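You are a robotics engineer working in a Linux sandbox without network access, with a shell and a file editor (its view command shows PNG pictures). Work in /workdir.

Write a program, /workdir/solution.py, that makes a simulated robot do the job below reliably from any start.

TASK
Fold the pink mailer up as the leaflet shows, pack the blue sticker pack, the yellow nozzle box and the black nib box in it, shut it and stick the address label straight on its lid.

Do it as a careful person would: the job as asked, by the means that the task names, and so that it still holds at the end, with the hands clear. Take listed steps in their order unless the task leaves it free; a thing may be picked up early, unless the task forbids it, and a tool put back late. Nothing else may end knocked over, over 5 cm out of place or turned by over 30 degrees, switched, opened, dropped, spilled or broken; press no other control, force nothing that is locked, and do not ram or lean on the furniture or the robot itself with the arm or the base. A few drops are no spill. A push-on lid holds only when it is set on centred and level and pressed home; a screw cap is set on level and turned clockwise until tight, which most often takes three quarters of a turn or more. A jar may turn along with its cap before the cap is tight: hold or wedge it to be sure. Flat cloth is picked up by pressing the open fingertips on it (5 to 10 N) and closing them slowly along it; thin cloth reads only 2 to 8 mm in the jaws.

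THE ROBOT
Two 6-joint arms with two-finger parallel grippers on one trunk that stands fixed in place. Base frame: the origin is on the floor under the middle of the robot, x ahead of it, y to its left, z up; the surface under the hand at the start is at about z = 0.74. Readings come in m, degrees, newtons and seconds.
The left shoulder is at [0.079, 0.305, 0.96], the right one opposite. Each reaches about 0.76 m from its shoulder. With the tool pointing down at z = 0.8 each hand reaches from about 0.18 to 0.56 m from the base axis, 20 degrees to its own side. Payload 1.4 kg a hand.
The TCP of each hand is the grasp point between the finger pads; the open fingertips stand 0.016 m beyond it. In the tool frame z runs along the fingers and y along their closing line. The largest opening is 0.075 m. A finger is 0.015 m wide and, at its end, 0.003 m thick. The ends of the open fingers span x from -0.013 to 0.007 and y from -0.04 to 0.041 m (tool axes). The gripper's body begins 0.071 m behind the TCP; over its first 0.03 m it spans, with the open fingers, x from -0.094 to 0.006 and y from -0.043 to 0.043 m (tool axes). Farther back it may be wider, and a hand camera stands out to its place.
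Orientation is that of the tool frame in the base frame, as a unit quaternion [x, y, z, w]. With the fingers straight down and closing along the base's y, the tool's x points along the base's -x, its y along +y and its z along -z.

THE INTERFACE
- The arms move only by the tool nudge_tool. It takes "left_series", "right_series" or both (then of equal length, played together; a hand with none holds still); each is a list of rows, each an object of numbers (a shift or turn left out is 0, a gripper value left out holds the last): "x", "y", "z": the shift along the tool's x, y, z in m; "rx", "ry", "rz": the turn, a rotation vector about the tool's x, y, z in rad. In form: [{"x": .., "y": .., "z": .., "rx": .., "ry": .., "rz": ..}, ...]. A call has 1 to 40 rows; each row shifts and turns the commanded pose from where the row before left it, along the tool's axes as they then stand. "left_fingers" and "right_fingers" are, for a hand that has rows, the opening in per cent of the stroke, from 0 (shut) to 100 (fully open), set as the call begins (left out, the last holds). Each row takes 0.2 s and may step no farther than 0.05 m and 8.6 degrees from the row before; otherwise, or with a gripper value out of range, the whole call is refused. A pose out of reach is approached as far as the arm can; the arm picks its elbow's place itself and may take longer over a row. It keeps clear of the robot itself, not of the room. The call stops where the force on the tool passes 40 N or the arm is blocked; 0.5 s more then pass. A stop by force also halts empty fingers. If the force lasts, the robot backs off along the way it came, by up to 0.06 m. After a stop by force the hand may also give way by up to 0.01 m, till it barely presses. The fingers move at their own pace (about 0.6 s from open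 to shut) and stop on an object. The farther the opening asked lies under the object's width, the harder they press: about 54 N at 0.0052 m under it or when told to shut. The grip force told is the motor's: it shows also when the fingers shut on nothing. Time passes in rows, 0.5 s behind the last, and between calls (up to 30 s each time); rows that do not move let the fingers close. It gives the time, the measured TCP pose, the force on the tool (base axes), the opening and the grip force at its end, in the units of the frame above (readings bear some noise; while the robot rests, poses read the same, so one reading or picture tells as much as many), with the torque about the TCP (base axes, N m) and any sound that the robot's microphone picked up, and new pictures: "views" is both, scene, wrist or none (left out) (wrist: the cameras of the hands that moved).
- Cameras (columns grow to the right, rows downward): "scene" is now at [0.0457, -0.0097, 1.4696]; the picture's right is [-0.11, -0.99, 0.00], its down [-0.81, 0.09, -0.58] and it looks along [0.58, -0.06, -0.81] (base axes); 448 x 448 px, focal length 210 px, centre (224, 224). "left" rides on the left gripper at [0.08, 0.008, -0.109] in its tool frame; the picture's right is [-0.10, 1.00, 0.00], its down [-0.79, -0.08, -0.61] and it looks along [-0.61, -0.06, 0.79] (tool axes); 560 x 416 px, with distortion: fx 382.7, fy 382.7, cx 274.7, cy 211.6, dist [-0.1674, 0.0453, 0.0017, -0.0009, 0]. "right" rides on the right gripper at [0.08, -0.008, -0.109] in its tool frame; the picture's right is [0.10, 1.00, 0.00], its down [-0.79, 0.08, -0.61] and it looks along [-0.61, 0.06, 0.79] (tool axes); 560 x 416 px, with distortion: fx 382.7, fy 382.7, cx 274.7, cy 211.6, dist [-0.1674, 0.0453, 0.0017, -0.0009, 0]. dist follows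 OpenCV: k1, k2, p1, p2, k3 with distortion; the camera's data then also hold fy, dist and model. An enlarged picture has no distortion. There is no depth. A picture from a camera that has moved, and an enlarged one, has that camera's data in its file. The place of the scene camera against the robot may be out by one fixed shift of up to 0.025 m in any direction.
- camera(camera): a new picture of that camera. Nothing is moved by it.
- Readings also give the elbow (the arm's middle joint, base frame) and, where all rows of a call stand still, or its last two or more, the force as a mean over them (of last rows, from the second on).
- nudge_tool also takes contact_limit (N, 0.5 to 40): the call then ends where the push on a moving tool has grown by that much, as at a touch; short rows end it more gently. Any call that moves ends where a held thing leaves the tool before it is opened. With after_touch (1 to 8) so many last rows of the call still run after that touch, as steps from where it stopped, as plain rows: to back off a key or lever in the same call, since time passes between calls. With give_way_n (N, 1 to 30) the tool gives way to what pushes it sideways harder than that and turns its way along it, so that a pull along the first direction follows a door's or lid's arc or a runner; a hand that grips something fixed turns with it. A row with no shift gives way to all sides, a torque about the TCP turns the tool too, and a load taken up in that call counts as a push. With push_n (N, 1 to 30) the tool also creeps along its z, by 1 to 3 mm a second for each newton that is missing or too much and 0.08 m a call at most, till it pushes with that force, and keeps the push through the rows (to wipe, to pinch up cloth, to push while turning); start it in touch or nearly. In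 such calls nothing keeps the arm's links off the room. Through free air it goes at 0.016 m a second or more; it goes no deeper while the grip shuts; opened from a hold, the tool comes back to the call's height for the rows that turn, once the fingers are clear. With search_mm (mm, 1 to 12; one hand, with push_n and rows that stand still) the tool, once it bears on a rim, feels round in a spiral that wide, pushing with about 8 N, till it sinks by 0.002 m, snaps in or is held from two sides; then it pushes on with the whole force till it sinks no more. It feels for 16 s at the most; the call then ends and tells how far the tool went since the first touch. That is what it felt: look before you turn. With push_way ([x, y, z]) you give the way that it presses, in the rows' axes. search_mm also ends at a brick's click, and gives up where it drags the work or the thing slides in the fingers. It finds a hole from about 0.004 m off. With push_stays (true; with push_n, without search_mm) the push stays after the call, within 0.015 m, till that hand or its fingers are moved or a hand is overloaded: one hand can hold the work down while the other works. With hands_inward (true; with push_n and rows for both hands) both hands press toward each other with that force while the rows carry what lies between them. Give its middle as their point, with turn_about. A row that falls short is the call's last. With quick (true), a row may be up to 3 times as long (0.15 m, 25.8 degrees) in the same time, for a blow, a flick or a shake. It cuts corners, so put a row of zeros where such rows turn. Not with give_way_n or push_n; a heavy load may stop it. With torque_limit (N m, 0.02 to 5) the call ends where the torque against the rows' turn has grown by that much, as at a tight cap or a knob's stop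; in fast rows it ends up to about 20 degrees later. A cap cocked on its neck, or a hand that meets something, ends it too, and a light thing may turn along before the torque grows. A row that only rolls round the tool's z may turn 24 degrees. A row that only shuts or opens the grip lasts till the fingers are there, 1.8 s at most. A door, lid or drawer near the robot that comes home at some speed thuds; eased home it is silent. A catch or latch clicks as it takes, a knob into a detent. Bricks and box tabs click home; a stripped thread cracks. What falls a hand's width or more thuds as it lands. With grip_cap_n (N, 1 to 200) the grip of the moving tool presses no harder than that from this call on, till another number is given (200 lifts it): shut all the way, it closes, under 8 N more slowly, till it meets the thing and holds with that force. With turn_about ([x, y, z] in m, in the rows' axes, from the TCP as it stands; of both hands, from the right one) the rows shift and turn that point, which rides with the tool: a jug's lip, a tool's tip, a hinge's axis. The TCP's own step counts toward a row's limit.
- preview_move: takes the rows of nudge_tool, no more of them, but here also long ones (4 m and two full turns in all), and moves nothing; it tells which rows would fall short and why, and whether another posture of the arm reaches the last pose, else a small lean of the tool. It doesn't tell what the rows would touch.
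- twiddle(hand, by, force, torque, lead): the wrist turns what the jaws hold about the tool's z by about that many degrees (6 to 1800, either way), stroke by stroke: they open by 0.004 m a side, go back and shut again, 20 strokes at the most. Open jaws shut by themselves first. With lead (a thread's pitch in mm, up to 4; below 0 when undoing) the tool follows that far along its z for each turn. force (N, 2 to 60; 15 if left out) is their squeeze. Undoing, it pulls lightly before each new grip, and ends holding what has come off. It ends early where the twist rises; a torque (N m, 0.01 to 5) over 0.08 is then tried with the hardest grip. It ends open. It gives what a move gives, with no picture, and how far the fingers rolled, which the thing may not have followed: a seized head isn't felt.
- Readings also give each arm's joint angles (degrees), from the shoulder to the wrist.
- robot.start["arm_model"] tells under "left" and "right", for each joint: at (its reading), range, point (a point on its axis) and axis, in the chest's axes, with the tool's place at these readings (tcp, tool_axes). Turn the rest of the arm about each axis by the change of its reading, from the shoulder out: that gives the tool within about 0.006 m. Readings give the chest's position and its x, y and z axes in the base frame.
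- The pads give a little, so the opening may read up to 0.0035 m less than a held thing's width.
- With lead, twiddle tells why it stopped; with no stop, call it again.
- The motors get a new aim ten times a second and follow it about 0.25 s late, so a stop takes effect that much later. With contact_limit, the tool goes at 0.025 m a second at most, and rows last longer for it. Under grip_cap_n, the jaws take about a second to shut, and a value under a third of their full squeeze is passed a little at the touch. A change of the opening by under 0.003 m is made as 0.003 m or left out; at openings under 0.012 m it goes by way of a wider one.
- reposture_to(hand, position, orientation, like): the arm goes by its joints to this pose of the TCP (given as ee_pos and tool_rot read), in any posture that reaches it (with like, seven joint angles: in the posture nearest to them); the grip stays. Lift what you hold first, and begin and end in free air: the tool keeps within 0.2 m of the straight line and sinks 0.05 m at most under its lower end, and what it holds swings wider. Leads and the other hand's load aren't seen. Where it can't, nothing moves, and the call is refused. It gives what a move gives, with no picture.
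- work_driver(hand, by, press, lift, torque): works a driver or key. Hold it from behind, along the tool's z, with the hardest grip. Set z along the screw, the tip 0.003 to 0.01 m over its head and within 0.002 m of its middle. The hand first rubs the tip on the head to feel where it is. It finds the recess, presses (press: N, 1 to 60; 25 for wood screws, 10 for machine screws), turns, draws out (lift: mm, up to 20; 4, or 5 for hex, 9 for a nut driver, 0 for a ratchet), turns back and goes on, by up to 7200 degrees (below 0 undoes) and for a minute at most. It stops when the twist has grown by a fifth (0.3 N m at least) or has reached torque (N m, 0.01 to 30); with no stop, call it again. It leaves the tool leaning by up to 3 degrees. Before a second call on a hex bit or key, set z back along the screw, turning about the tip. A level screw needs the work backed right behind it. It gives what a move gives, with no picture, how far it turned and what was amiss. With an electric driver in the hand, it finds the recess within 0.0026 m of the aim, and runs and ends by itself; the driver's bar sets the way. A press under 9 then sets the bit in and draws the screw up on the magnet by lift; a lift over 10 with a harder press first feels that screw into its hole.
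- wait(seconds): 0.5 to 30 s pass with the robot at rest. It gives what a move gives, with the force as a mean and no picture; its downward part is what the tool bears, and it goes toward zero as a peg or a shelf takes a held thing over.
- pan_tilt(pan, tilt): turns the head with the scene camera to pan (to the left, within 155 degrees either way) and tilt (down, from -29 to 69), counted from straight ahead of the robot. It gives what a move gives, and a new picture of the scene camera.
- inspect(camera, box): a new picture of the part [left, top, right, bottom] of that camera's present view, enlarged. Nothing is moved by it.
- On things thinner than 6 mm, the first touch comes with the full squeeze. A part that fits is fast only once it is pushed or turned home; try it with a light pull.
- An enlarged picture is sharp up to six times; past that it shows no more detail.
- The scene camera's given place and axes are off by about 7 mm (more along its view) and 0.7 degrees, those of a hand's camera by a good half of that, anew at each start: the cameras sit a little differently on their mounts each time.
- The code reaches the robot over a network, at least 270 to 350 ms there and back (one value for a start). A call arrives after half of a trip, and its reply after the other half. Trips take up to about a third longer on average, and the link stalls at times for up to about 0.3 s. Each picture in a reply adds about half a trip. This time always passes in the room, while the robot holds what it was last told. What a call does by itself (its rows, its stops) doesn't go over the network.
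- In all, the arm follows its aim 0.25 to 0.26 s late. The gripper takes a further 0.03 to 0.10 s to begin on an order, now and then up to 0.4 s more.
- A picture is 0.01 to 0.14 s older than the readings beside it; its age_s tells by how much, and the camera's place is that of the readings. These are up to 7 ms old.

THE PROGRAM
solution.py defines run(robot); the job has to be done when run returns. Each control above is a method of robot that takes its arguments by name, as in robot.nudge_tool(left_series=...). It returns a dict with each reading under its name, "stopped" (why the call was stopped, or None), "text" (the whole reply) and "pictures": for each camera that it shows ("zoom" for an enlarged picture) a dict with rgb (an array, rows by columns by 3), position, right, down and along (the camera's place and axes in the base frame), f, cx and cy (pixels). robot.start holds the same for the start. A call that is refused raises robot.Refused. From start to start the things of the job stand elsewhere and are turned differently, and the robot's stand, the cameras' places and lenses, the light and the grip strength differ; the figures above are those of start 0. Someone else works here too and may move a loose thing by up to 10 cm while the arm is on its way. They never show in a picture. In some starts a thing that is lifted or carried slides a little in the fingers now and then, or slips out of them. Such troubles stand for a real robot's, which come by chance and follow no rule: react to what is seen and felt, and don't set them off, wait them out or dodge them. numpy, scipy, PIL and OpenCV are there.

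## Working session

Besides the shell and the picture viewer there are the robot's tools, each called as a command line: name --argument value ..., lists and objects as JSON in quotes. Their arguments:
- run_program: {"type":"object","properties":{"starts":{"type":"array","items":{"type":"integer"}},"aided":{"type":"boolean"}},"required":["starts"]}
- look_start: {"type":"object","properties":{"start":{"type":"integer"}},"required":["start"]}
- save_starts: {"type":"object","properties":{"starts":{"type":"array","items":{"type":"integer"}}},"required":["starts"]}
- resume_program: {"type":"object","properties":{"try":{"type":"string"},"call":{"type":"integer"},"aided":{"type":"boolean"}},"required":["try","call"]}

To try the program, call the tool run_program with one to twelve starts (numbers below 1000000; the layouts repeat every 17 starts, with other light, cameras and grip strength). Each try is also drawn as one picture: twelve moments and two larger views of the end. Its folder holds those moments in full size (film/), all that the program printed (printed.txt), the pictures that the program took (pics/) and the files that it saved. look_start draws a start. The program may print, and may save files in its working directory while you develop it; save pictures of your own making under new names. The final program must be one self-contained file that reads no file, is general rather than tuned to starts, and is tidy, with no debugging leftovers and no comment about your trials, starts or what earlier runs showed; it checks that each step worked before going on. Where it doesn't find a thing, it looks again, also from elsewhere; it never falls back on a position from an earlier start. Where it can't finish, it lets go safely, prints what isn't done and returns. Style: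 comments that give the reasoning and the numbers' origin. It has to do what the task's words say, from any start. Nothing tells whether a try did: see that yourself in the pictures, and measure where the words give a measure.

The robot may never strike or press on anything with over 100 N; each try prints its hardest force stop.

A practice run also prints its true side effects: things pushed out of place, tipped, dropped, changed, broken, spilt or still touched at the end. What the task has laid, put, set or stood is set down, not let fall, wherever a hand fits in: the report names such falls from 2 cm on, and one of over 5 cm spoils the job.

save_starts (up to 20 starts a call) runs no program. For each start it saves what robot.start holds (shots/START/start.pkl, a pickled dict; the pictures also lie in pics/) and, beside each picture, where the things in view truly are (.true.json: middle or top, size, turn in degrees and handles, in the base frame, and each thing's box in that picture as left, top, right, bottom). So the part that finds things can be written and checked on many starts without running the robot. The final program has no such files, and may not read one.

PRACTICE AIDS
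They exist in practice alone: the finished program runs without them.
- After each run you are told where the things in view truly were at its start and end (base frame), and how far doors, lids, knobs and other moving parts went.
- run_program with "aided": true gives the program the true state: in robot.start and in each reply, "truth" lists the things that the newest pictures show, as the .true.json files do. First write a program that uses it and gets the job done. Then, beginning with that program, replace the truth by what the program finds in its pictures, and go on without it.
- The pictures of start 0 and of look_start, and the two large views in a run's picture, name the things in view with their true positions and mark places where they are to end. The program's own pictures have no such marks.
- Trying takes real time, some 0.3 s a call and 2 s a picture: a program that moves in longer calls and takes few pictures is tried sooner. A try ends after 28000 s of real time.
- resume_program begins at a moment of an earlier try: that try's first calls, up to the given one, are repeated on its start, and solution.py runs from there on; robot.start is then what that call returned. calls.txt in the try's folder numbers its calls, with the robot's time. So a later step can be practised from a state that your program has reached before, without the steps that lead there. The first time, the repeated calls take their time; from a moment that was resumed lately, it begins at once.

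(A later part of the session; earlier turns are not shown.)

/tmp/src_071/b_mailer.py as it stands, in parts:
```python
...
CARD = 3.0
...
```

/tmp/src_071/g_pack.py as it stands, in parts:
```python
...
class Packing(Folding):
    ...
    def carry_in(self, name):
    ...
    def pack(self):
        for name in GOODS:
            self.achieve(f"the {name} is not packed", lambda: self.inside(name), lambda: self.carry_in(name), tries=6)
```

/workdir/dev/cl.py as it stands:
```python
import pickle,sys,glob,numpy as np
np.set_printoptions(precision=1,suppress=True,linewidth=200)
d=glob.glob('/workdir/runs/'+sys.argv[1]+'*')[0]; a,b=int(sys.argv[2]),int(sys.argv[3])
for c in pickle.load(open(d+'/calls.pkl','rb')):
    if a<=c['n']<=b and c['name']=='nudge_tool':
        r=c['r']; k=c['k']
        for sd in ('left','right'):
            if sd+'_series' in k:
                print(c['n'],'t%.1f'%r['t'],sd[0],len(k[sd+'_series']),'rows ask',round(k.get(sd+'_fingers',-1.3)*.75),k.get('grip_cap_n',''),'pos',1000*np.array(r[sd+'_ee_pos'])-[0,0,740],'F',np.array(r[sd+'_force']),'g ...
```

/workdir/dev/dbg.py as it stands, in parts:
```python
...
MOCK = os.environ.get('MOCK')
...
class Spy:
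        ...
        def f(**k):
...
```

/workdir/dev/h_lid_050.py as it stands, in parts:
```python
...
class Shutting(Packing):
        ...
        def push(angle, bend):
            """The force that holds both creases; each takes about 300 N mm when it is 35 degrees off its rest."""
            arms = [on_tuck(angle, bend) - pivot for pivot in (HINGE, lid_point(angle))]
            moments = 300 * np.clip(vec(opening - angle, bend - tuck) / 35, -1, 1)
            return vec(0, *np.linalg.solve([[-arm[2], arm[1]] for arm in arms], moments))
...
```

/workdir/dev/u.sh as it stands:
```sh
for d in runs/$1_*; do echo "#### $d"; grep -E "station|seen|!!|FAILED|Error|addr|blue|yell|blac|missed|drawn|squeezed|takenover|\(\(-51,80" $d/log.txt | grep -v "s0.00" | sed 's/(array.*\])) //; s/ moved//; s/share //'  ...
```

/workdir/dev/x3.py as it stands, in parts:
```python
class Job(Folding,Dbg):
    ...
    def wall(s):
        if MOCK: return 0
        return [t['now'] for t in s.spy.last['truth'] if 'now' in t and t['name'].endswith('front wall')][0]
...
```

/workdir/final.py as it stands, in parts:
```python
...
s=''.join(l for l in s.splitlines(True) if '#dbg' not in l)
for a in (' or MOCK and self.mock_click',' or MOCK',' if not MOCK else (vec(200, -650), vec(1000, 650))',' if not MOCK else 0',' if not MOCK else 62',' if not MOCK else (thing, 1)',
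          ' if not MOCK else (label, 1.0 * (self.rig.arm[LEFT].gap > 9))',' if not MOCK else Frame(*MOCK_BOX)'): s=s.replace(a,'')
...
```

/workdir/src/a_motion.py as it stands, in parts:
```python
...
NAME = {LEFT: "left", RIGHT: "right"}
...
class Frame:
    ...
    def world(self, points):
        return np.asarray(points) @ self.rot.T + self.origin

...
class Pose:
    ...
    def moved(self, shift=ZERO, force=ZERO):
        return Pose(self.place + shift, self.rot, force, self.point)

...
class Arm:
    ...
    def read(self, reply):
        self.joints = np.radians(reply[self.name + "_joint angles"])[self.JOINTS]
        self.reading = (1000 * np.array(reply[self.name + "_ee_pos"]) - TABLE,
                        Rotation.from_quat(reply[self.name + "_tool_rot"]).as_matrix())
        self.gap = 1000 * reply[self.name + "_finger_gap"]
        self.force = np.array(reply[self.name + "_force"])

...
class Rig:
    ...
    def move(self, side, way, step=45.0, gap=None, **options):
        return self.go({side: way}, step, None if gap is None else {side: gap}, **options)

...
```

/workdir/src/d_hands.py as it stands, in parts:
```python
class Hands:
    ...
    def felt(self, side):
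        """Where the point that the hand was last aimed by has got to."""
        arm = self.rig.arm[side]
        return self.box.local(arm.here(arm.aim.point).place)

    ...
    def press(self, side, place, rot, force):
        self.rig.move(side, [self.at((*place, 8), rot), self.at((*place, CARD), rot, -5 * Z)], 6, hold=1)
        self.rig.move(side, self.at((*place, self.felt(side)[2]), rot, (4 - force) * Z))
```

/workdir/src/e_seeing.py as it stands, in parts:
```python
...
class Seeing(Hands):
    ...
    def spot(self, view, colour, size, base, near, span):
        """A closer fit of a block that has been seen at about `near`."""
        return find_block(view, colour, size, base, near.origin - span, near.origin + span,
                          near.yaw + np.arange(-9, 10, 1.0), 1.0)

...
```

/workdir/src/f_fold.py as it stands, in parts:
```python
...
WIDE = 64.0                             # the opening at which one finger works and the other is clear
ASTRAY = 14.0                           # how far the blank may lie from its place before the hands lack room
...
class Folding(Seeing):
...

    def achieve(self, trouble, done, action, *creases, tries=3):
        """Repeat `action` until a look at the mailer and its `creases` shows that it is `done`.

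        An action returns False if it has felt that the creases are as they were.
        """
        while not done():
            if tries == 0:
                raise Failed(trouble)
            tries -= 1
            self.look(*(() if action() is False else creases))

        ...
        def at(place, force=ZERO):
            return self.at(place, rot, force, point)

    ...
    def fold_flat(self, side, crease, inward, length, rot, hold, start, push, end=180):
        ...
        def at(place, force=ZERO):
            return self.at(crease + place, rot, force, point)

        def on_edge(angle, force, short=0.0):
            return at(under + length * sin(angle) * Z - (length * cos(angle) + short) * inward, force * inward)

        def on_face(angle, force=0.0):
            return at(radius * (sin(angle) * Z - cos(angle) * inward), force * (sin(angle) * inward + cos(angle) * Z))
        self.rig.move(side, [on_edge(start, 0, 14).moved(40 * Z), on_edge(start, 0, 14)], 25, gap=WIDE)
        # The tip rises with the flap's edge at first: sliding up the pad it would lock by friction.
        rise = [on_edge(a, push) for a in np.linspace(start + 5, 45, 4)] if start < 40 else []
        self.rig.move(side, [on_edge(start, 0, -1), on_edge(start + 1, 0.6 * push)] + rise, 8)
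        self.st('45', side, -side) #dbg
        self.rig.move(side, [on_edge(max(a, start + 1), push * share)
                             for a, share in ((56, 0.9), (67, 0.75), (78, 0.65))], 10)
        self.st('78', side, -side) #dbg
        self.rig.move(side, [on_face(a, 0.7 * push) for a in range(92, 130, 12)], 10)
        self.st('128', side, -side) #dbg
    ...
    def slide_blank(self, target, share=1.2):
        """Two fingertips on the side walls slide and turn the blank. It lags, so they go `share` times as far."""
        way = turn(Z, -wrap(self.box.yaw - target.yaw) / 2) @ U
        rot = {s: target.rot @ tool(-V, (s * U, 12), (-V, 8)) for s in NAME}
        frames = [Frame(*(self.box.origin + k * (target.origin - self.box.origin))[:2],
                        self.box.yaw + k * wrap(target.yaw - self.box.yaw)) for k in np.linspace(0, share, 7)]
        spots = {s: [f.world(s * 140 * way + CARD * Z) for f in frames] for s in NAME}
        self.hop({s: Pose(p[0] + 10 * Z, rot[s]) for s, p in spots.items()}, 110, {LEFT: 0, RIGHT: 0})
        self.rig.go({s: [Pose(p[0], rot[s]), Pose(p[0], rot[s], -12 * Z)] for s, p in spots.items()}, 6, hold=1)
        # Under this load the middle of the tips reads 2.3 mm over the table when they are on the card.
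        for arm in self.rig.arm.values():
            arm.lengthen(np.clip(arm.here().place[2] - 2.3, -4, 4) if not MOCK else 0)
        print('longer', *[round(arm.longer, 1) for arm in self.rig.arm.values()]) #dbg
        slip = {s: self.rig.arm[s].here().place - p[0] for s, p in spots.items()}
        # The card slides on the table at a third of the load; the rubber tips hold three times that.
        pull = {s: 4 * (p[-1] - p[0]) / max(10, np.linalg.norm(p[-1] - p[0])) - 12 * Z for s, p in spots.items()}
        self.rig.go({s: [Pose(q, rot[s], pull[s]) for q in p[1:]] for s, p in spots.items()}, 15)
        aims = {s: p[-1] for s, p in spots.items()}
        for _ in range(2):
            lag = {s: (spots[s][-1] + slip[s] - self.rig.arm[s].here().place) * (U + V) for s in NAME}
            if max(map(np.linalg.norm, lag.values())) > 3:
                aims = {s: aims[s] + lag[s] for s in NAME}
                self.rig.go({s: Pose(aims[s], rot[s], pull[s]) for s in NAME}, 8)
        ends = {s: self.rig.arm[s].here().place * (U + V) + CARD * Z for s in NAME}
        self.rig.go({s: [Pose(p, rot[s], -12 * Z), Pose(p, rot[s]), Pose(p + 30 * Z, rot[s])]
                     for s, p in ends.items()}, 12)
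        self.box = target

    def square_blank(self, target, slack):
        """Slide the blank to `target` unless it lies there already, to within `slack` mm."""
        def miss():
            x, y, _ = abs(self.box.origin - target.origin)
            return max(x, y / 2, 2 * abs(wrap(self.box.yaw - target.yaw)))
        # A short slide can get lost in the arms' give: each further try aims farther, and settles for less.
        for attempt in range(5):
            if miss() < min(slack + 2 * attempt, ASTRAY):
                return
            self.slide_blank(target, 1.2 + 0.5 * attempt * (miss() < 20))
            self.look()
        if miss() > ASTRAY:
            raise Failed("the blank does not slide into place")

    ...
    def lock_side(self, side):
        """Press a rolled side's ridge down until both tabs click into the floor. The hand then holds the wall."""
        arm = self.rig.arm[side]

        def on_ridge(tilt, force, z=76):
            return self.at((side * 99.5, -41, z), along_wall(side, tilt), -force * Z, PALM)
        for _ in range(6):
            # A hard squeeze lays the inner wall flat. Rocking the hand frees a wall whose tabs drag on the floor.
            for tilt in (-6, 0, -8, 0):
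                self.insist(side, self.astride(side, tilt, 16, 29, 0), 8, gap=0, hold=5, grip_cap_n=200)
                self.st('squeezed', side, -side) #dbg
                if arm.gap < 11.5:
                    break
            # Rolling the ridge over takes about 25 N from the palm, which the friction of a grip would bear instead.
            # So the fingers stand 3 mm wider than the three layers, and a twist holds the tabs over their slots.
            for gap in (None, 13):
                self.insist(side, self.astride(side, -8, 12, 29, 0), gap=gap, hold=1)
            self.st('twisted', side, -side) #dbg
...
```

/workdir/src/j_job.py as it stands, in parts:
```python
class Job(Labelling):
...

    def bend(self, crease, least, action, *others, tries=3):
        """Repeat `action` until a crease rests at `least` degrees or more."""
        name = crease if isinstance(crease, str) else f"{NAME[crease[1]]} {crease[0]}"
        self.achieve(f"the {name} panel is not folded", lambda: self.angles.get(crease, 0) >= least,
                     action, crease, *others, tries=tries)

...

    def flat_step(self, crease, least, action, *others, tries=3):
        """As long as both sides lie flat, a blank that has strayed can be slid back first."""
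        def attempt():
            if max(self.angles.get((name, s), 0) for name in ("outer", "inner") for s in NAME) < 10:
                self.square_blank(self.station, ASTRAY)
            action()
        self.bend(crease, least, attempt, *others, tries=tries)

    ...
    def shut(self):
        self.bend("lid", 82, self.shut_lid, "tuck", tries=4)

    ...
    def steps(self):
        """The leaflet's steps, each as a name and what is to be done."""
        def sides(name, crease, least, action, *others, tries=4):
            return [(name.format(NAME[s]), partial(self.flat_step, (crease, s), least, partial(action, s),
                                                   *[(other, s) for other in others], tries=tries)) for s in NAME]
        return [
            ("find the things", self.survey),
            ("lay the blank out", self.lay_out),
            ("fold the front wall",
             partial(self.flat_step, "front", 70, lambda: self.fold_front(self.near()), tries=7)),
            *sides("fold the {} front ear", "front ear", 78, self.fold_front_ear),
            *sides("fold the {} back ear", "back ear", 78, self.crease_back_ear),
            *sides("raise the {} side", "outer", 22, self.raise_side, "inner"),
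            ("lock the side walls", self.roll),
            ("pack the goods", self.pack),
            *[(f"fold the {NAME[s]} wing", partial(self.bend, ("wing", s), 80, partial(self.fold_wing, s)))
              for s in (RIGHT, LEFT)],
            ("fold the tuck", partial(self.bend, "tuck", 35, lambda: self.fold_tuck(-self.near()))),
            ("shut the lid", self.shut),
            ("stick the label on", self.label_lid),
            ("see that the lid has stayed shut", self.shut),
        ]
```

```bash
cd /workdir; python3 dev/cl.py 071_start226 46 54; grep -n -A9 "\[46\]hold" runs/071_start226/log.txt | cut -c1-150; python3 dev/cl.py 074_start257 51 58;  grep -A9 "\[51\]hold" runs/074_start257/log.txt | cut -c1-150; python3 dev/cl.py 074_start253 35 42; echo; sed -n '/\[2[67][0-9]\]/,/\[29[0-9]\]/p' runs/070_start209/log.txt | head -40 | cut -c1-150; grep -n "moved \[-61" -B12 runs/070_start209/log.txt | cut -c1-160
```

```text
46 t111.3 l 5 rows ask -1  pos [391.9 -70.   11.8] F [ 0.7 -0.4 20.3] gap 0.0 G 43.2 q [35. 58. 81. 21. 58. 37.] 
47 t112.3 l 1 rows ask -1  pos [388.3 -69.9  10.8] F [ 0.7  2.4 20.7] gap 0.0 G 43.3 q [36. 58. 81. 22. 58. 37.] 
48 t114.1 r 3 rows ask 64  pos [ 246.7 -154.4   19.7] F [-0.8 -0.5  2.2] gap 63.0 G 0.0 q [ 29.   9. 159.  -9.  65. -55.] stopped in row 3 (right hand): the force on the tool passed 
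49 t116.1 l 6 rows ask -1  pos [386.1 -70.1   9.5] F [ 3.2 -1.3 21.4] gap 0.0 G 42.4 q [36. 58. 81. 22. 58. 36.] 
50 t119.0 r 10 rows ask -1  pos [ 276.7 -155.6   55.4] F [-9.1 -0.3 -3.5] gap 63.6 G 3.6 q [ 24.   5. 149.   8.  63. -60.] 
51 t121.0 r 6 rows ask -1  pos [ 313.8 -157.1   75.2] F [-7.2 -1.7  2.3] gap 63.3 G 1.3 q [ 21.   7. 140.  16.  63. -63.] 
52 t123.4 r 8 rows ask -1  pos [ 360.6 -157.6   60.9] F [-6.   1.2  3.1] gap 63.3 G 1.8 q [ 18.  17. 131.  16.  62. -67.] 
53 t130.5 r 31 rows ask -1  pos [ 365.3 -157.9   55. ] F [-4.5 -1.7  8.9] gap 63.3 G 0.7 q [ 17.  19. 130.  15.  61. -67.] 
54 t132.9 r 8 rows ask -1  pos [ 302.8 -155.3  114.4] F [ 1.2 -0.6 -1.5] gap 63.0 G 0.0 q [ 22.  -2. 138.  25.  62. -62.] 
25:[46]hold l(-2,26,-0.5)F(0,1,20)g0 
26-  !! 48 stopped in row 3 (right hand): the force on the tool passed its limit at 40 N 
27-[50]45 r(71,-115,39.5)F(1,-9,-4)g64 l(-2,20,-2.8)F(1,4,22)g0 fW=42
28-[51]78 r(72,-78,59.0)F(2,-7,2)g63 l(-2,20,-2.8)F(1,3,22)g0 fW=79
29-[52]128 r(71,-31,44.6)F(-1,-6,3)g63 l(-2,20,-2.8)F(1,5,22)g0 fW=132
30-[53]flat r(71,-26,39.0)F(2,-4,9)g63 l(-2,20,-2.8)F(0,4,23)g0 Lfe=-8 Rfe=-8 fW=139
31-[54]rest r(70,-89,97.9)F(1,1,-2)g63 Lfe=-1 Rfe=-1 fW=81
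32-[61]look 
33-    seen [366. -80.] y-1.8 moved [ 0. -0.] share 0.84 front:81
34-== fold the front wall: call 61 t=144
51 t117.7 l 5 rows ask -1  pos [396.7 -52.4  14.3] F [ 0.2  1.3 21.7] gap 0.0 G 37.7 q [32. 58. 83. 20. 54. 36.] 
52 t118.7 l 1 rows ask -1  pos [393.2 -51.6  13.3] F [ 5.4  2.3 20.1] gap 0.0 G 37.9 q [32. 58. 83. 21. 54. 36.] 
53 t120.4 r 3 rows ask 64  pos [ 248.4 -142.7   24.6] F [ 1.9  0.6 -0.6] gap 63.0 G 0.1 q [ 32.   8. 159. -11.  66. -53.] stopped in row 3 (right hand): the force on the tool passed 
54 t122.5 l 6 rows ask -1  pos [391.3 -52.   12.3] F [ 3.1 -1.1 21.7] gap 0.0 G 37.9 q [33. 58. 84. 20. 54. 36.] 
55 t125.5 r 11 rows ask -1  pos [ 279.3 -144.    57.4] F [-7.4  0.  -2.4] gap 63.8 G 3.9 q [ 27.   4. 149.   5.  65. -57.] 
56 t127.5 r 6 rows ask -1  pos [ 318.4 -143.4   79.1] F [-4.5  0.  -1.4] gap 63.3 G 1.8 q [ 24.   7. 140.  13.  63. -61.] 
57 t129.9 r 8 rows ask -1  pos [ 366.  -143.9   64. ] F [-5.6 -0.7  2.3] gap 63.3 G 1.5 q [ 20.  17. 131.  12.  63. -65.] 
58 t136.9 r 31 rows ask -1  pos [ 370.  -144.1   59.4] F [-5.3 -1.5  7.5] gap 63.3 G 0.8 q [ 20.  19. 130.  13.  62. -65.] 
[51]hold l(-1,26,-1.9)F(-1,0,22)g0 
  !! 53 stopped in row 3 (right hand): the force on the tool passed its limit at 40 N 
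[55]45 r(70,-117,38.2)F(0,-7,-2)g64 l(-1,20,-4.1)F(1,3,22)g0 
[56]78 r(69,-78,59.5)F(0,-4,-1)g63 l(-1,20,-4.1)F(-0,3,22)g0 
[57]128 r(69,-30,43.8)F(1,-6,2)g63 l(-1,20,-4.1)F(1,2,22)g0 
[58]flat r(69,-26,39.8)F(2,-5,8)g63 l(-1,20,-4.1)F(0,2,21)g0 
[59]rest r(70,-89,97.2)F(1,2,-2)g63 
[66]look 
    seen [367. -71.] y-0.9 moved [0. 0.] share 0.86 front:81
== fold the front wall: call 66 t=150
35 t87.4 l 15 rows ask -1  pos [243.4 523.1 247.8] F [-0.3 -0.7 -1.6] gap 0.0 G 44.5 q [-45.  -2. 105.  64.  89. -42.] 
35 t87.4 r 15 rows ask -1  pos [ 235.8 -523.8  243.7] F [ 1.9 -3.1  1.2] gap 74.9 G 0.1 q [-45.  -1. 105.  66.  90. -47.] 
37 t96.1 l 31 rows ask 0  pos [388.8 -81.9  36.9] F [-2.8  1.5  2.4] gap 0.0 G 44.6 q [36. 54. 86. 16. 57. 45.] 
37 t96.1 r 31 rows ask 64  pos [ 244.6 -162.2   69.5] F [ 0.4 -0.6  2.2] gap 65.0 G 0.0 q [ 28.  -7. 156.  12.  65. -62.] 
38 t97.5 l 3 rows ask -1  pos [386.8 -80.3  25.1] F [-5.   4.4  6.6] gap 0.0 G 44.9 q [36. 55. 86. 15. 57. 45.] 
39 t99.4 l 5 rows ask -1  pos [384.1 -77.9  20.4] F [ 0.7 -0.6 20.1] gap 0.0 G 44.7 q [36. 55. 87. 14. 57. 44.] 
40 t100.5 l 1 rows ask -1  pos [380.9 -77.5  19.4] F [ 5.5 -0.3 17.4] gap 0.0 G 44.4 q [36. 55. 87. 14. 57. 44.] 
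41 t102.1 r 3 rows ask 64  pos [ 246.4 -162.4   19.7] F [-0.6  0.3  2.6] gap 65.0 G 0.1 q [ 28.   8. 159.  -7.  65. -62.] 
42 t105.0 r 10 rows ask -1  pos [ 280.9 -162.    55.7] F [-8.   0.9 -3.9] gap 65.4 G 3.9 q [ 24.   4. 150.   8.  63. -66.] 

[261]look 
    seen [419.  -9.] y2.2 moved [-0. -0.] share 0.57
    [261] yell [389. -94.] -88 s0.00 
    [263] yell [ 535. -510.] 66 s0.80 err [ 0.1 -0.3] -0.7
    [266] yell [ 531. -510.] 65 s0.91 err [3.8 1.4] 0.3
[268]held r(518,86,15.3)F(-2,-4,2)g47 
[269]over r(5,-14,107.4)F(4,-5,-1)g47 
[270]down r(6,-11,10.5)F(1,-1,7)g47 
[274]look 
    seen [419.  -9.] y2.2 moved [-0.  0.] share 0.55
    [274] yell [421. -16.] 2 s0.95 err [1.3 0.9] 0.1
    [274] blac [411.  62.] 2 s0.31 err [535.9  38.8] 51.1
    [276] blac [ 468. -471.] 53 s0.83 err [2.1 0.2] 0.3
    [279] blac [ 457. -482.] 55 s0.48 err [ 4.8 15.5] -1.7
[281]held r(487,11,13.1)F(-0,1,0)g39 
[282]over r(63,-11,112.5)F(4,-3,0)g38 Rt=92 |-53,3 y2 t0
  !! 283 stopped in row 7 (right hand): the force on the tool passed its limit at 61 N 
[283]down r(64,-10,81.2)F(-0,-2,6)g39  |-59,3 y1 t0
[293]look 
183-[270]down r(6,-11,10.5)F(1,-1,7)g47 
184-[274]look 
185-    seen [419.  -9.] y2.2 moved [-0.  0.] share 0.55
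186-    [274] yell [421. -16.] 2 s0.95 err [1.3 0.9] 0.1
187-    [274] blac [411.  62.] 2 s0.31 err [535.9  38.8] 51.1
188-    [276] blac [ 468. -471.] 53 s0.83 err [2.1 0.2] 0.3
189-    [279] blac [ 457. -482.] 55 s0.48 err [ 4.8 15.5] -1.7
190-[281]held r(487,11,13.1)F(-0,1,0)g39 
191-[282]over r(63,-11,112.5)F(4,-3,0)g38 Rt=92 |-53,3 y2 t0
192-  !! 283 stopped in row 7 (right hand): the force on the tool passed its limit at 61 N 
193-[283]down r(64,-10,81.2)F(-0,-2,6)g39  |-59,3 y1 t0
194-[293]look 
195:    seen [420.  52.] y3.5 moved [-61.   4.] share 0.58
```

```bash
cd /workdir; python3 - <<'E'
def edit(p,*pairs):
    s=open(p).read()
    for old,new in pairs:
        assert s.count(old)==1,old
        s=s.replace(old,new)
    open(p,'w').write(s)
edit('src/d_hands.py',('''        self.rig.move(side, [self.at((*place, 8), rot), self.at((*place, CARD), rot, -5 * Z)], 6, hold=1)
        self.rig.move(side, self.at((*place, self.felt(side)[2]), rot, (4 - force) * Z))
''','''        arm = self.rig.arm[side]
        self.rig.move(side, [self.at((*place, 8), rot), self.at((*place, CARD), rot, -5 * Z)], 6, hold=1)
        self.rig.move(side, self.at((*place, self.felt(side)[2]), rot, (4 - force) * Z))
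        # Joint friction can stop the tips 2 mm short of the card, and at 5 N a mm that takes half of the push.
        for _ in range(2):
            if arm.force[2] < 0.6 * force and not MOCK:
                self.rig.move(side, arm.aim.moved(force=arm.aim.force - min(9, 0.8 * force - arm.force[2]) * Z))
'''))
edit('src/f_fold.py',('''        self.rig.move(side, [on_edge(start, 0, 14).moved(40 * Z), on_edge(start, 0, 14)], 25, gap=WIDE)
''','''        self.rig.move(side, [on_edge(start, 0, 14).moved(height * Z) for height in (40, 16, 7, 3, 0)], 25, gap=WIDE)
'''),
('''        spots = {s: [f.world(s * 140 * way + CARD * Z) for f in frames] for s in NAME}
''','''
        def path(spot):
            # Nearer than 345 mm the hand meets the robot's mounting plate; it then stands farther back on the wall.
            lack = 345 - min(f.world(spot)[0] for f in frames)
            return [f.world(spot + max(0, min(lack, 52 - spot[1])) * V) for f in frames]
        spots = {s: path(s * 140 * way + CARD * Z) for s in NAME}
'''),
('''        if miss() > ASTRAY:
            raise''','''        if miss() > 3 * ASTRAY:
            raise'''),
('def achieve(self, trouble, done, action, *creases, tries=3):','def achieve(self, trouble, done, action, *creases, tries=6):'))
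edit('src/j_job.py',
('''    def bend(self, crease, least, action, *others, tries=3):''','''    def bend(self, crease, least, action, *others, tries=6):'''),
('''    def flat_step(self, crease, least, action, *others, tries=3):''','''    def flat_step(self, crease, least, action, *others, tries=6):'''),
('''                self.square_blank(self.station, ASTRAY)
            action()
''','''                self.square_blank(self.station, ASTRAY)
            return action()
'''),
('''"tuck", tries=4)''','''"tuck")'''),
('''        def sides(name, crease, least, action, *others, tries=4):
            return [(name.format(NAME[s]), partial(self.flat_step, (crease, s), least, partial(action, s),
                                                   *[(other, s) for other in others], tries=tries)) for s in NAME]
''','''        def sides(name, crease, least, action, *others):
            return [(name.format(NAME[s]), partial(self.flat_step, (crease, s), least, partial(action, s),
                                                   *[(other, s) for other in others])) for s in NAME]
'''),('tries=7)','tries=8)'))
edit('src/g_pack.py',("lambda: self.carry_in(name), tries=6)","lambda: self.carry_in(name), tries=8)"))
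edit('final.py',("' or MOCK and self.mock_click',","' or MOCK and self.mock_click',' and not MOCK',"))
E
python3 final.py; ./b.sh x5; cat dev/mockall.sh; sed -n 1,200p dev/mock.py | head -120
```

```text
1810 lines; long: 0
for a in "0 366,-52,0" "1 366,2,0" "2 366,-70,-4" "3 366,-40,0" "4 406,-10,0" "5 366,-82,0" "6 366,-178,-8" "7 366,-112,0" "8 366,-76,0" "9 370,-76,0" "10 366,-52,-4" "11 366,56,4" "12 366,-4,-4" "13 366,-28,0" "14 366,2,0" "15 366,-94,0" "16 366,-142,0"; do echo $a; done | xargs -P2 -L1 bash -c 'Q=1 python3 dev/mock.py $0 $1 > /tmp/mock_$0.txt 2>&1'
for n in $(seq 0 16); do echo "-- $n: $(awk '/^  /{printf "[%s]%s;",h,$0; next} /FAILED|Error/{print} {h=$(NF-1)" "$NF}' /tmp/mock_$n.txt)"; done
# offline check of solution.py: reach, joint margins, hand-hand / hand-mailer / table distances
import sys,os,pickle,numpy as np
sys.path.insert(0,'/workdir/dev'); sys.path.insert(0,'/workdir')
os.environ['MOCK']=sys.argv[1]
import solution as S, col
from scipy.spatial.transform import Rotation as Rot
class FK:
    def __init__(s,a): s.a=a
    def fk(s,q,full): p,R,P,A=s.a.chain(q); return (p+s.a.shift)/1000,R,(P+s.a.shift)/1000,A
TRUNK=[col.cyl((0,0,-700),(0,0,700),45),col.box((-50,140),(-420,420),(140,162))]
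class Mock:
    class Refused(Exception): pass
    def __init__(s):
        s.start=pickle.load(open(f'/workdir/shots/{int(sys.argv[1])%17}/start.pkl','rb')); s.start['truth']=[]; s.angles={}; s.job=None; s.last=dict(s.start,pictures={},text=''); s.reset(); s.t=0; s.gap={-1:75,1:75}; s.buf=[]
    def reset(s): s.m={}
    def note(s,k,v,w):
        if v<s.m.get(k,(1e9,))[0]: s.m[k]=(v,w)
    def nudge_tool(s,**k):
        rig=s.job.rig; cur=dict(getattr(s,'q',{sd:a.seed for sd,a in rig.arm.items()})); n=0
        for sd,a in rig.arm.items():
            if a.name+'_fingers' in k: s.gap[sd]=k[a.name+'_fingers']*.75
            n=max(n,len(k.get(a.name+'_series',[])))
        s.t+=0.2*n+0.85; moving={b[0] for b in s.buf}
        sl={n:s.job.box.world(v) for n,v in S.slabs(s.angles).items()}
        for i,(sd,q,miss) in enumerate(s.buf):
            cur[sd]=q; a=rig.arm[sd]; qq=q-a.offsets; mg=np.degrees(np.minimum(qq-a.low,a.high-qq)); s.note('joint',mg.min(),f'{a.name[0]}{mg.argmin()+1}'); s.note('-miss',-miss,a.name[0])
            if (i+1)%len(moving): continue
            P={d:col.arm_parts(FK(rig.arm[d]),cur[d],s.gap[d]) for d in cur}
            def near(k,A,B,lab):
                for x,u in A.items():
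                    for y,v in B.items():
                        if (np.maximum(u.min(0)-v.max(0),v.min(0)-u.max(0))).max()<45: s.note(k,col.dist(u,v),f'{lab}{x}/{y}')
            near('arms',P[-1],P[1],'')
            for d in moving:
                big={x:v for x,v in P[d].items() if x[0]!='f' or x=='fore'}; h=S.NAME[d][0]+':'
                near('card',big,sl,h); near('plates',{x:v for x,v in P[d].items() if x in('f+b','f-b')},sl,h)
                near('trunk',{x:v for x,v in P[d].items() if x!='upper'},dict(enumerate(TRUNK)),h)
                for x,v in P[d].items():
                    if x not in('f+a','f-a'): s.note('table',v[:,2].min(),h+x)
        s.buf=[]; s.q=cur
        for sd,a in rig.arm.items():
            q=cur[sd]-a.offsets; p,R=a.chain(q)[:2]; s.last[a.name+'_ee_pos']=(p+S.TABLE)/1000; s.last[a.name+'_tool_rot']=Rot.from_matrix(R).as_quat()
            s.last[a.name+'_joint angles']=np.insert(np.degrees(q),2,0); s.last[a.name+'_finger_gap']=max(s.gap[sd],2.5)/1000
        s.last['t']=s.t; return dict(s.last)
    def preview_move(s,**k): return {'text':'every row is in reach'}
    def reposture_to(s,**k): return dict(s.last)
    def wait(s,seconds): s.t+=seconds; return dict(s.last)
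    def report(s,tag):
        lim={'joint':5,'-miss':-.5,'arms':42,'card':10,'plates':1,'trunk':25,'table':8}
        if os.environ.get('Q'): lim={'joint':-5,'-miss':-3,'arms':33,'card':-1 if tag!='look' else 5,'plates':-1 if tag!='look' else 1,'trunk':20,'table':8}
        o=[f'{k}={v:.0f}({w})' for k,(v,w) in s.m.items() if v<lim[k]]
        if o and o!=getattr(s,'o',0): print(' ',tag,*o)
        s.o=o
        s.reset()
M=Mock(); order=S.Arm.order
def spy(self,pose):
    r=order(self,pose); M.buf.append((-1 if self.name=='left' else 1,self.seed,self.miss)); return r
S.Arm.order=spy
if len(sys.argv)>2: S.MOCK_BOX=[float(x) for x in sys.argv[2].split(',')]
S.run(M); print('time',round(M.t))
```

```bash
cd /workdir; (Q=1 python3 dev/mock.py 16 370,-142,0 > /tmp/a.txt 2>&1) & (Q=1 python3 dev/mock.py 13 366,-28,0 > /tmp/b.txt 2>&1); wait; grep -E "^ |time|FAIL|Error" /tmp/a.txt /tmp/b.txt | cut -c1-200
```

```text
/tmp/a.txt:    lid 90.0 46 90.0 [  0.   25.9 234.3] [  0.   28.1 234.3]
/tmp/a.txt:   soft [ -0.  -21.9  86.8] -21.882917236212553 86.8298245314679 2.5 [ 0.8 -0.3  0.8] 0.1
/tmp/a.txt:   hard [ -0.  -21.9  86.8] 2.5 [ 0.8 -0.3  0.8] 0.1
/tmp/a.txt:time 669
/tmp/b.txt:    lid 90.0 46 90.0 [  0.   25.9 234.3] [  0.   28.1 234.3]
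/tmp/b.txt:   soft [  0.  -21.9  86.8] -21.882917236212553 86.8298245314679 2.5 [ 0.2  0.1 -0.9] 0.0
/tmp/b.txt:   hard [  0.  -21.9  86.8] 2.5 [ 0.2  0.1 -0.9] 0.0
/tmp/b.txt:time 667
```

run_program --starts '[255,271]'

```text
start 255: the program ran to its end; ended at 770 s after 310 calls; force stops 0; side effects: none; picture: runs/077_start255/film.png
truly, at the start (base frame, m): pink mailer middle [0.367, -0.044, 0.741], turned -120.0 degrees; blue sticker pack middle [0.459, -0.447, 0.756], turned 165.0 degrees; pink mailer inside top [0.371, -0.046, 0.743], turned -120.0 degrees; yellow nozzle box middle [0.436, -0.529, 0.756], turned 165.0 degrees; black nib box middle [0.482, -0.365, 0.756], turned 165.0 degrees; address label middle [0.432, 0.34, 0.815], turned -102.0 degrees; label feeder middle [0.469, 0.332, 0.777], turned -102.0 degrees; pink mailer left front ear middle [0.348, 0.117, 0.741], turned to -0.0 degrees (shut 90.0, open 0.0); pink mailer left inner wall middle [0.477, 0.142, 0.741], turned to 0.0 degrees (shut 90.0, open 0.0); order goods board middle [0.459, -0.447, 0.744], turned 165.0 degrees; pink mailer left wall top middle [0.458, 0.109, 0.741], turned to 0.0 degrees (shut 90.0, open 0.0); pink mailer right inner wall middle [0.258, -0.231, 0.741], turned to 0.0 degrees (shut 90.0, open 0.0); pink mailer left outer wall middle [0.438, 0.076, 0.741], turned to 0.0 degrees (shut 90.0, open 0.0); pink mailer right wall top middle [0.277, -0.198, 0.741], turned to 0.0 degrees (shut 90.0, open 0.0); pink mailer front wall middle [0.282, 0.006, 0.741], turned to 0.0 degrees (shut 90.0, open 0.0); pink mailer right back ear middle [0.387, -0.205, 0.741], turned to 0.0 degrees (shut 90.0, open 0.0)
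truly, at the end (base frame, m): pink mailer middle [0.412, -0.004, 0.741], turned -92.0 degrees; address label middle [0.415, -0.019, 0.812], turned -92.0 degrees; order goods board middle [0.459, -0.447, 0.744], turned 165.0 degrees; label feeder middle [0.469, 0.332, 0.777], turned -102.0 degrees
truly, parts that move: pink mailer left front ear turns from 90 (shut) to 0 (open) degrees: -0 at the start, -7.6 to 172 on the way, 89.6 at the end; pink mailer left inner wall turns from 90 (shut) to 0 (open) degrees: 0 at the start, 0 to 114 on the way, 87.7 at the end; pink mailer left wall top turns from 90 (shut) to 0 (open) degrees: 0 at the start, 0 to 93.3 on the way, 91.6 at the end; pink mailer right inner wall turns from 90 (shut) to 0 (open) degrees: 0 at the start, 0 to 110.2 on the way, 86.5 at the end; pink mailer left outer wall turns from 90 (shut) to 0 (open) degrees: 0 at the start, 0 to 90.4 on the way, 89.6 at the end; pink mailer right wall top turns from 90 (shut) to 0 (open) degrees: 0 at the start, 0 to 99.4 on the way, 92.9 at the end; pink mailer front wall turns from 90 (shut) to 0 (open) degrees: 0 at the start, 0 to 138.7 on the way, 89.3 at the end; pink mailer right back ear turns from 90 (shut) to 0 (open) degrees: 0 at the start, 0 to 172 on the way, 89.6 at the end

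start 271: the program ran to its end; ended at 896 s after 362 calls; force stops 2, the hardest at 40 N; side effects: none; picture: runs/077_start271/film.png
truly, at the start (base frame, m): pink mailer middle [0.396, -0.112, 0.741], turned -76.0 degrees; blue sticker pack middle [0.521, -0.556, 0.756], turned -37.0 degrees; pink mailer inside top [0.4, -0.111, 0.743], turned -76.0 degrees; yellow nozzle box middle [0.572, -0.488, 0.756], turned -37.0 degrees; black nib box middle [0.47, -0.624, 0.756], turned -37.0 degrees; address label middle [0.438, 0.241, 0.815], turned -81.0 degrees; label feeder middle [0.475, 0.247, 0.777], turned -81.0 degrees; pink mailer right front ear middle [0.331, -0.26, 0.741], turned to -0.0 degrees (shut 90.0, open 0.0); pink mailer right inner wall middle [0.447, -0.322, 0.741], turned to 0.0 degrees (shut 90.0, open 0.0); pink mailer right wall top middle [0.438, -0.285, 0.741], turned to 0.0 degrees (shut 90.0, open 0.0); pink mailer left inner wall middle [0.345, 0.098, 0.741], turned to 0.0 degrees (shut 90.0, open 0.0); pink mailer right outer wall middle [0.429, -0.247, 0.741], turned to 0.0 degrees (shut 90.0, open 0.0); pink mailer left wall top middle [0.354, 0.061, 0.741], turned to 0.0 degrees (shut 90.0, open 0.0); order goods board middle [0.521, -0.556, 0.744], turned -37.0 degrees; pink mailer front wall middle [0.3, -0.135, 0.741], turned to 0.0 degrees (shut 90.0, open 0.0); pink mailer left outer wall middle [0.363, 0.023, 0.741], turned to 0.0 degrees (shut 90.0, open 0.0)
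truly, at the end (base frame, m): address label middle [0.414, -0.022, 0.812], turned -89.0 degrees; order goods board middle [0.521, -0.556, 0.744], turned -37.0 degrees; label feeder middle [0.475, 0.247, 0.777], turned -81.0 degrees
truly, parts that move: pink mailer right front ear turns from 90 (shut) to 0 (open) degrees: -0 at the start, -6 to 172 on the way, 89.6 at the end; pink mailer right inner wall turns from 90 (shut) to 0 (open) degrees: 0 at the start, -0.1 to 134 on the way, 92.7 at the end; pink mailer right wall top turns from 90 (shut) to 0 (open) degrees: 0 at the start, 0 to 88 on the way, 86.7 at the end; pink mailer left inner wall turns from 90 (shut) to 0 (open) degrees: 0 at the start, -0.1 to 115.9 on the way, 91 at the end; pink mailer right outer wall turns from 90 (shut) to 0 (open) degrees: 0 at the start, 0 to 90.4 on the way, 89.6 at the end; pink mailer left wall top turns from 90 (shut) to 0 (open) degrees: 0 at the start, 0 to 90 on the way, 88.4 at the end; pink mailer front wall turns from 90 (shut) to 0 (open) degrees: 0 at the start, 0 to 137.9 on the way, 89.3 at the end; pink mailer left outer wall turns from 90 (shut) to 0 (open) degrees: 0 at the start, 0 to 90.4 on the way, 89.6 at the end
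```

```bash
cd /workdir && bash dev/u.sh 077 | cut -c1-220 | head -120; ls runs | tail -5
```

```text
#### runs/077_start255
 [14] addr [432. 334.] -13 s0.76 | [16] blue [ 450. -452.] 164 s0.96 | [18] yell [ 426. -534.] 164 s0.93 | [20] blac [ 472. -370.] 164 s0.57 |station [366. -52. 0.] 0| seen [364. -54.] y-1.2 [ 2. -2.] 0.89| seen [361. -5
#### runs/077_start271
 [14] addr [445. 236.] 8 s0.76 | [16] blue [ 508. -558.] 142 s0.97 | [18] yell [ 561. -493.] 142 s0.93 | [20] blac [ 454. -624.] 142 s0.82 |station [ 366. -142. 0.] 0| seen [ 367. -141.] y1.8 [-1. 1.] 0.90| seen [ 364. -
075_start246
076_start246
076_start250
077_start255
077_start271
```

```bash
cd /workdir && bash dev/u.sh 077 | fold -w 220 | head -120
```

```text
#### runs/077_start255
 [14] addr [432. 334.] -13 s0.76 | [16] blue [ 450. -452.] 164 s0.96 | [18] yell [ 426. -534.] 164 s0.93 | [20] blac [ 472. -370.] 164 s0.57 |station [366. -52. 0.] 0| seen [364. -54.] y-1.2 [ 2. -2.] 0.89| seen [361. -5
4.] y-0.8 [ 0. -3.] 0.87 front:10| seen [362. -55.] y-0.7 [1. 0.] 0.81 front:81| seen [365. -56.] y-0.9 [1. 3.] 0.82 front earL:95| seen [367. -56.] y-1.2 [-0. 3.] 0.79 front earR:94| seen [367. -56.] y-1.3 [0. 0.] 0.82 
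back earL:95| seen [368. -56.] y-1.3 [0. 0.] 0.81 back earR:95| seen [368. -57.] y-1.2 [0. 0.] 0.78 outerL:38 innerL:20| seen [369. -58.] y-1.1 [1. 1.] 0.74 outerR:40 innerR:24|[160]squeezed l(-103,27,30.6)F(-8,-3,8)g9 r
(102,27,42.2)F(1,0,9)g2 | !! 164 heard: click, click|[176]squeezed r(102,28,35.1)F(9,-4,12)g22 l(-98,-37,79.4)F(-1,-2,21)g9 |[177]squeezed r(108,28,35.5)F(1,2,5)g8 l(-98,-37,79.5)F(0,-1,19)g9 | !! 180 heard: click, click
| seen [414. -3.] y-0.4 [3. 4.] 0.63| [189] blue [ 450. -452.] 164 s0.96 | [192] blue [ 442. -451.] 164 s0.95 | seen [415. -3.] y-0.6 [-1. 1.] 0.63| [202] blue [423. 46.] -1 s0.76 | [204] yell [ 426. -534.] 164 s0.93 | [
207] yell [ 417. -532.] 164 s0.88 | seen [416. -3.] y-0.7 [0. 0.] 0.63| [217] yell [424. -12.] -1 s0.92 | [217] blac [420. 52.] -13 s0.26 | [219] blac [ 472. -370.] 164 s0.57 | [222] blac [ 466. -370.] 164 s0.63 | seen [
416. -3.] y-0.4 [ 1. -0.] 0.66| [232] blac [416. -64.] -0 s0.80 | seen [417. -2.] y-0.7 [-2. 2.] 0.67 wingR:96| seen [420. -4.] y-1.1 [2. 2.] 0.69 wingL:95| seen [420. -5.] y-1.1 [1. 0.] 0.72 tuck:46|[276]((-51,80,13,5),
([1.8,-0.,-0.6])) r(-1,-54,80.6)F(3,-5,4)g62 l(0,65,52.5)F(1,3,0)g0 |[277]takenover r(2,4,97.3)F(-0,1,3)g75 l(0,70,52.0)F(0,2,-1)g0 | seen [411. -8.] y-2.7 [ 3. -6.] 0.81 lid:93 tuck:86| [284] addr [432. 334.] -13 s0.75 
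| [285] addr [432. 338.] -13 s0.75 | [296] addr [452. 358.] -19 s0.11 | seen [409. -9.] y-2.4 [ 0. -2.] 0.81 lid:94| [310] addr [409. -24.] -2 s0.75 
#### runs/077_start271
 [14] addr [445. 236.] 8 s0.76 | [16] blue [ 508. -558.] 142 s0.97 | [18] yell [ 561. -493.] 142 s0.93 | [20] blac [ 454. -624.] 142 s0.82 |station [ 366. -142. 0.] 0| seen [ 367. -141.] y1.8 [-1. 1.] 0.90| seen [ 364. -
142.] y1.9 [ 1. -4.] 0.90 front:1| !! 38 stopped in row 1 (right hand): the force on the tool passed its limit at 40 N | seen [ 364. -143.] y1.9 [1. 0.] 0.90 front:1| seen [ 358. -143.] y1.9 [-0. -6.] 0.90 front:5| !! 57
 stopped in row 1 (right hand): the force on the tool passed its limit at 40 N | seen [ 358. -144.] y1.9 [ 1. -0.] 0.89 front:4| seen [ 355. -144.] y1.9 [ 0. -2.] 0.88 front:14| seen [ 355. -144.] y2.0 [ 0. -0.] 0.84 fro
nt:81| seen [ 359. -146.] y1.9 [2. 3.] 0.84 front earL:95| seen [ 362. -143.] y2.2 [-2. 4.] 0.85 front earR:95| seen [ 362. -144.] y2.1 [0. 0.] 0.83 back earL:96| seen [ 363. -144.] y2.2 [0. 0.] 0.83 back earR:91| seen [
 362. -145.] y2.3 [ 1. -0.] 0.79 outerL:33 innerL:24| seen [ 363. -145.] y2.4 [-0. 0.] 0.75 outerR:35 innerR:29|[200]squeezed l(-105,28,32.8)F(-5,-2,6)g9 r(98,31,43.6)F(0,2,8)g2 |[207]squeezed l(-104,28,30.7)F(-7,-4,4)g9
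 r(98,31,43.4)F(2,2,8)g2 | !! 210 heard: click, click|[221]squeezed r(106,30,33.5)F(8,-3,11)g9 l(-98,-37,79.2)F(-0,-1,15)g9 | !! 224 stopped in row 7 (right hand): the held thing left the tool; the commanded pose is now 
the | !! 227 heard: click, click| seen [420. -1.] y0.0 [ 1. 10.] 0.66| [241] blue [ 508. -558.] 142 s0.97 | [244] blue [ 504. -566.] 142 s0.96 | seen [420. -1.] y-0.1 [-0. 0.] 0.65| [254] blue [426. 48.] -0 s0.76 | [256]
 yell [ 561. -493.] 142 s0.93 | [259] yell [ 560. -500.] 142 s0.92 | seen [420. -1.] y-0.1 [-0. -0.] 0.66| [269] yell [424. -8.] -0 s0.84 | [269] blac [418. 50.] -18 s0.24 | [271] blac [ 454. -624.] 142 s0.82 | [274] bla
c [ 450. -632.] 142 s0.70 | seen [420. -1.] y0.2 [ 1. -0.] 0.68| [284] blac [424. -60.] 0 s0.78 | seen [421. 0.] y0.1 [-1. 1.] 0.69 wingR:95| seen [423. -2.] y-0.2 [2. 2.] 0.68 wingL:97| seen [424. -3.] y-0.0 [1. 0.] 0.7
4 tuck:46|[328]((-51,80,13,5),([1.6,-7.2,-2.2])) r(-1,-44,82.2)F(1,-2,6)g62 l(0,68,54.5)F(1,2,0)g0 |[329]takenover r(-0,8,99.6)F(-0,-0,4)g75 l(-1,69,54.4)F(1,6,-1)g0 | seen [413. -7.] y-0.5 [ 4. -11.] 0.81 lid:94 tuck:86
| [336] addr [445. 236.] 8 s0.75 | [337] addr [443. 238.] 7 s0.76 | [348] addr [462. 258.] -1 s0.17 | seen [411. -7.] y-0.7 [-0. -2.] 0.80 lid:94| [362] addr [414. -26.] -1 s0.73 
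```

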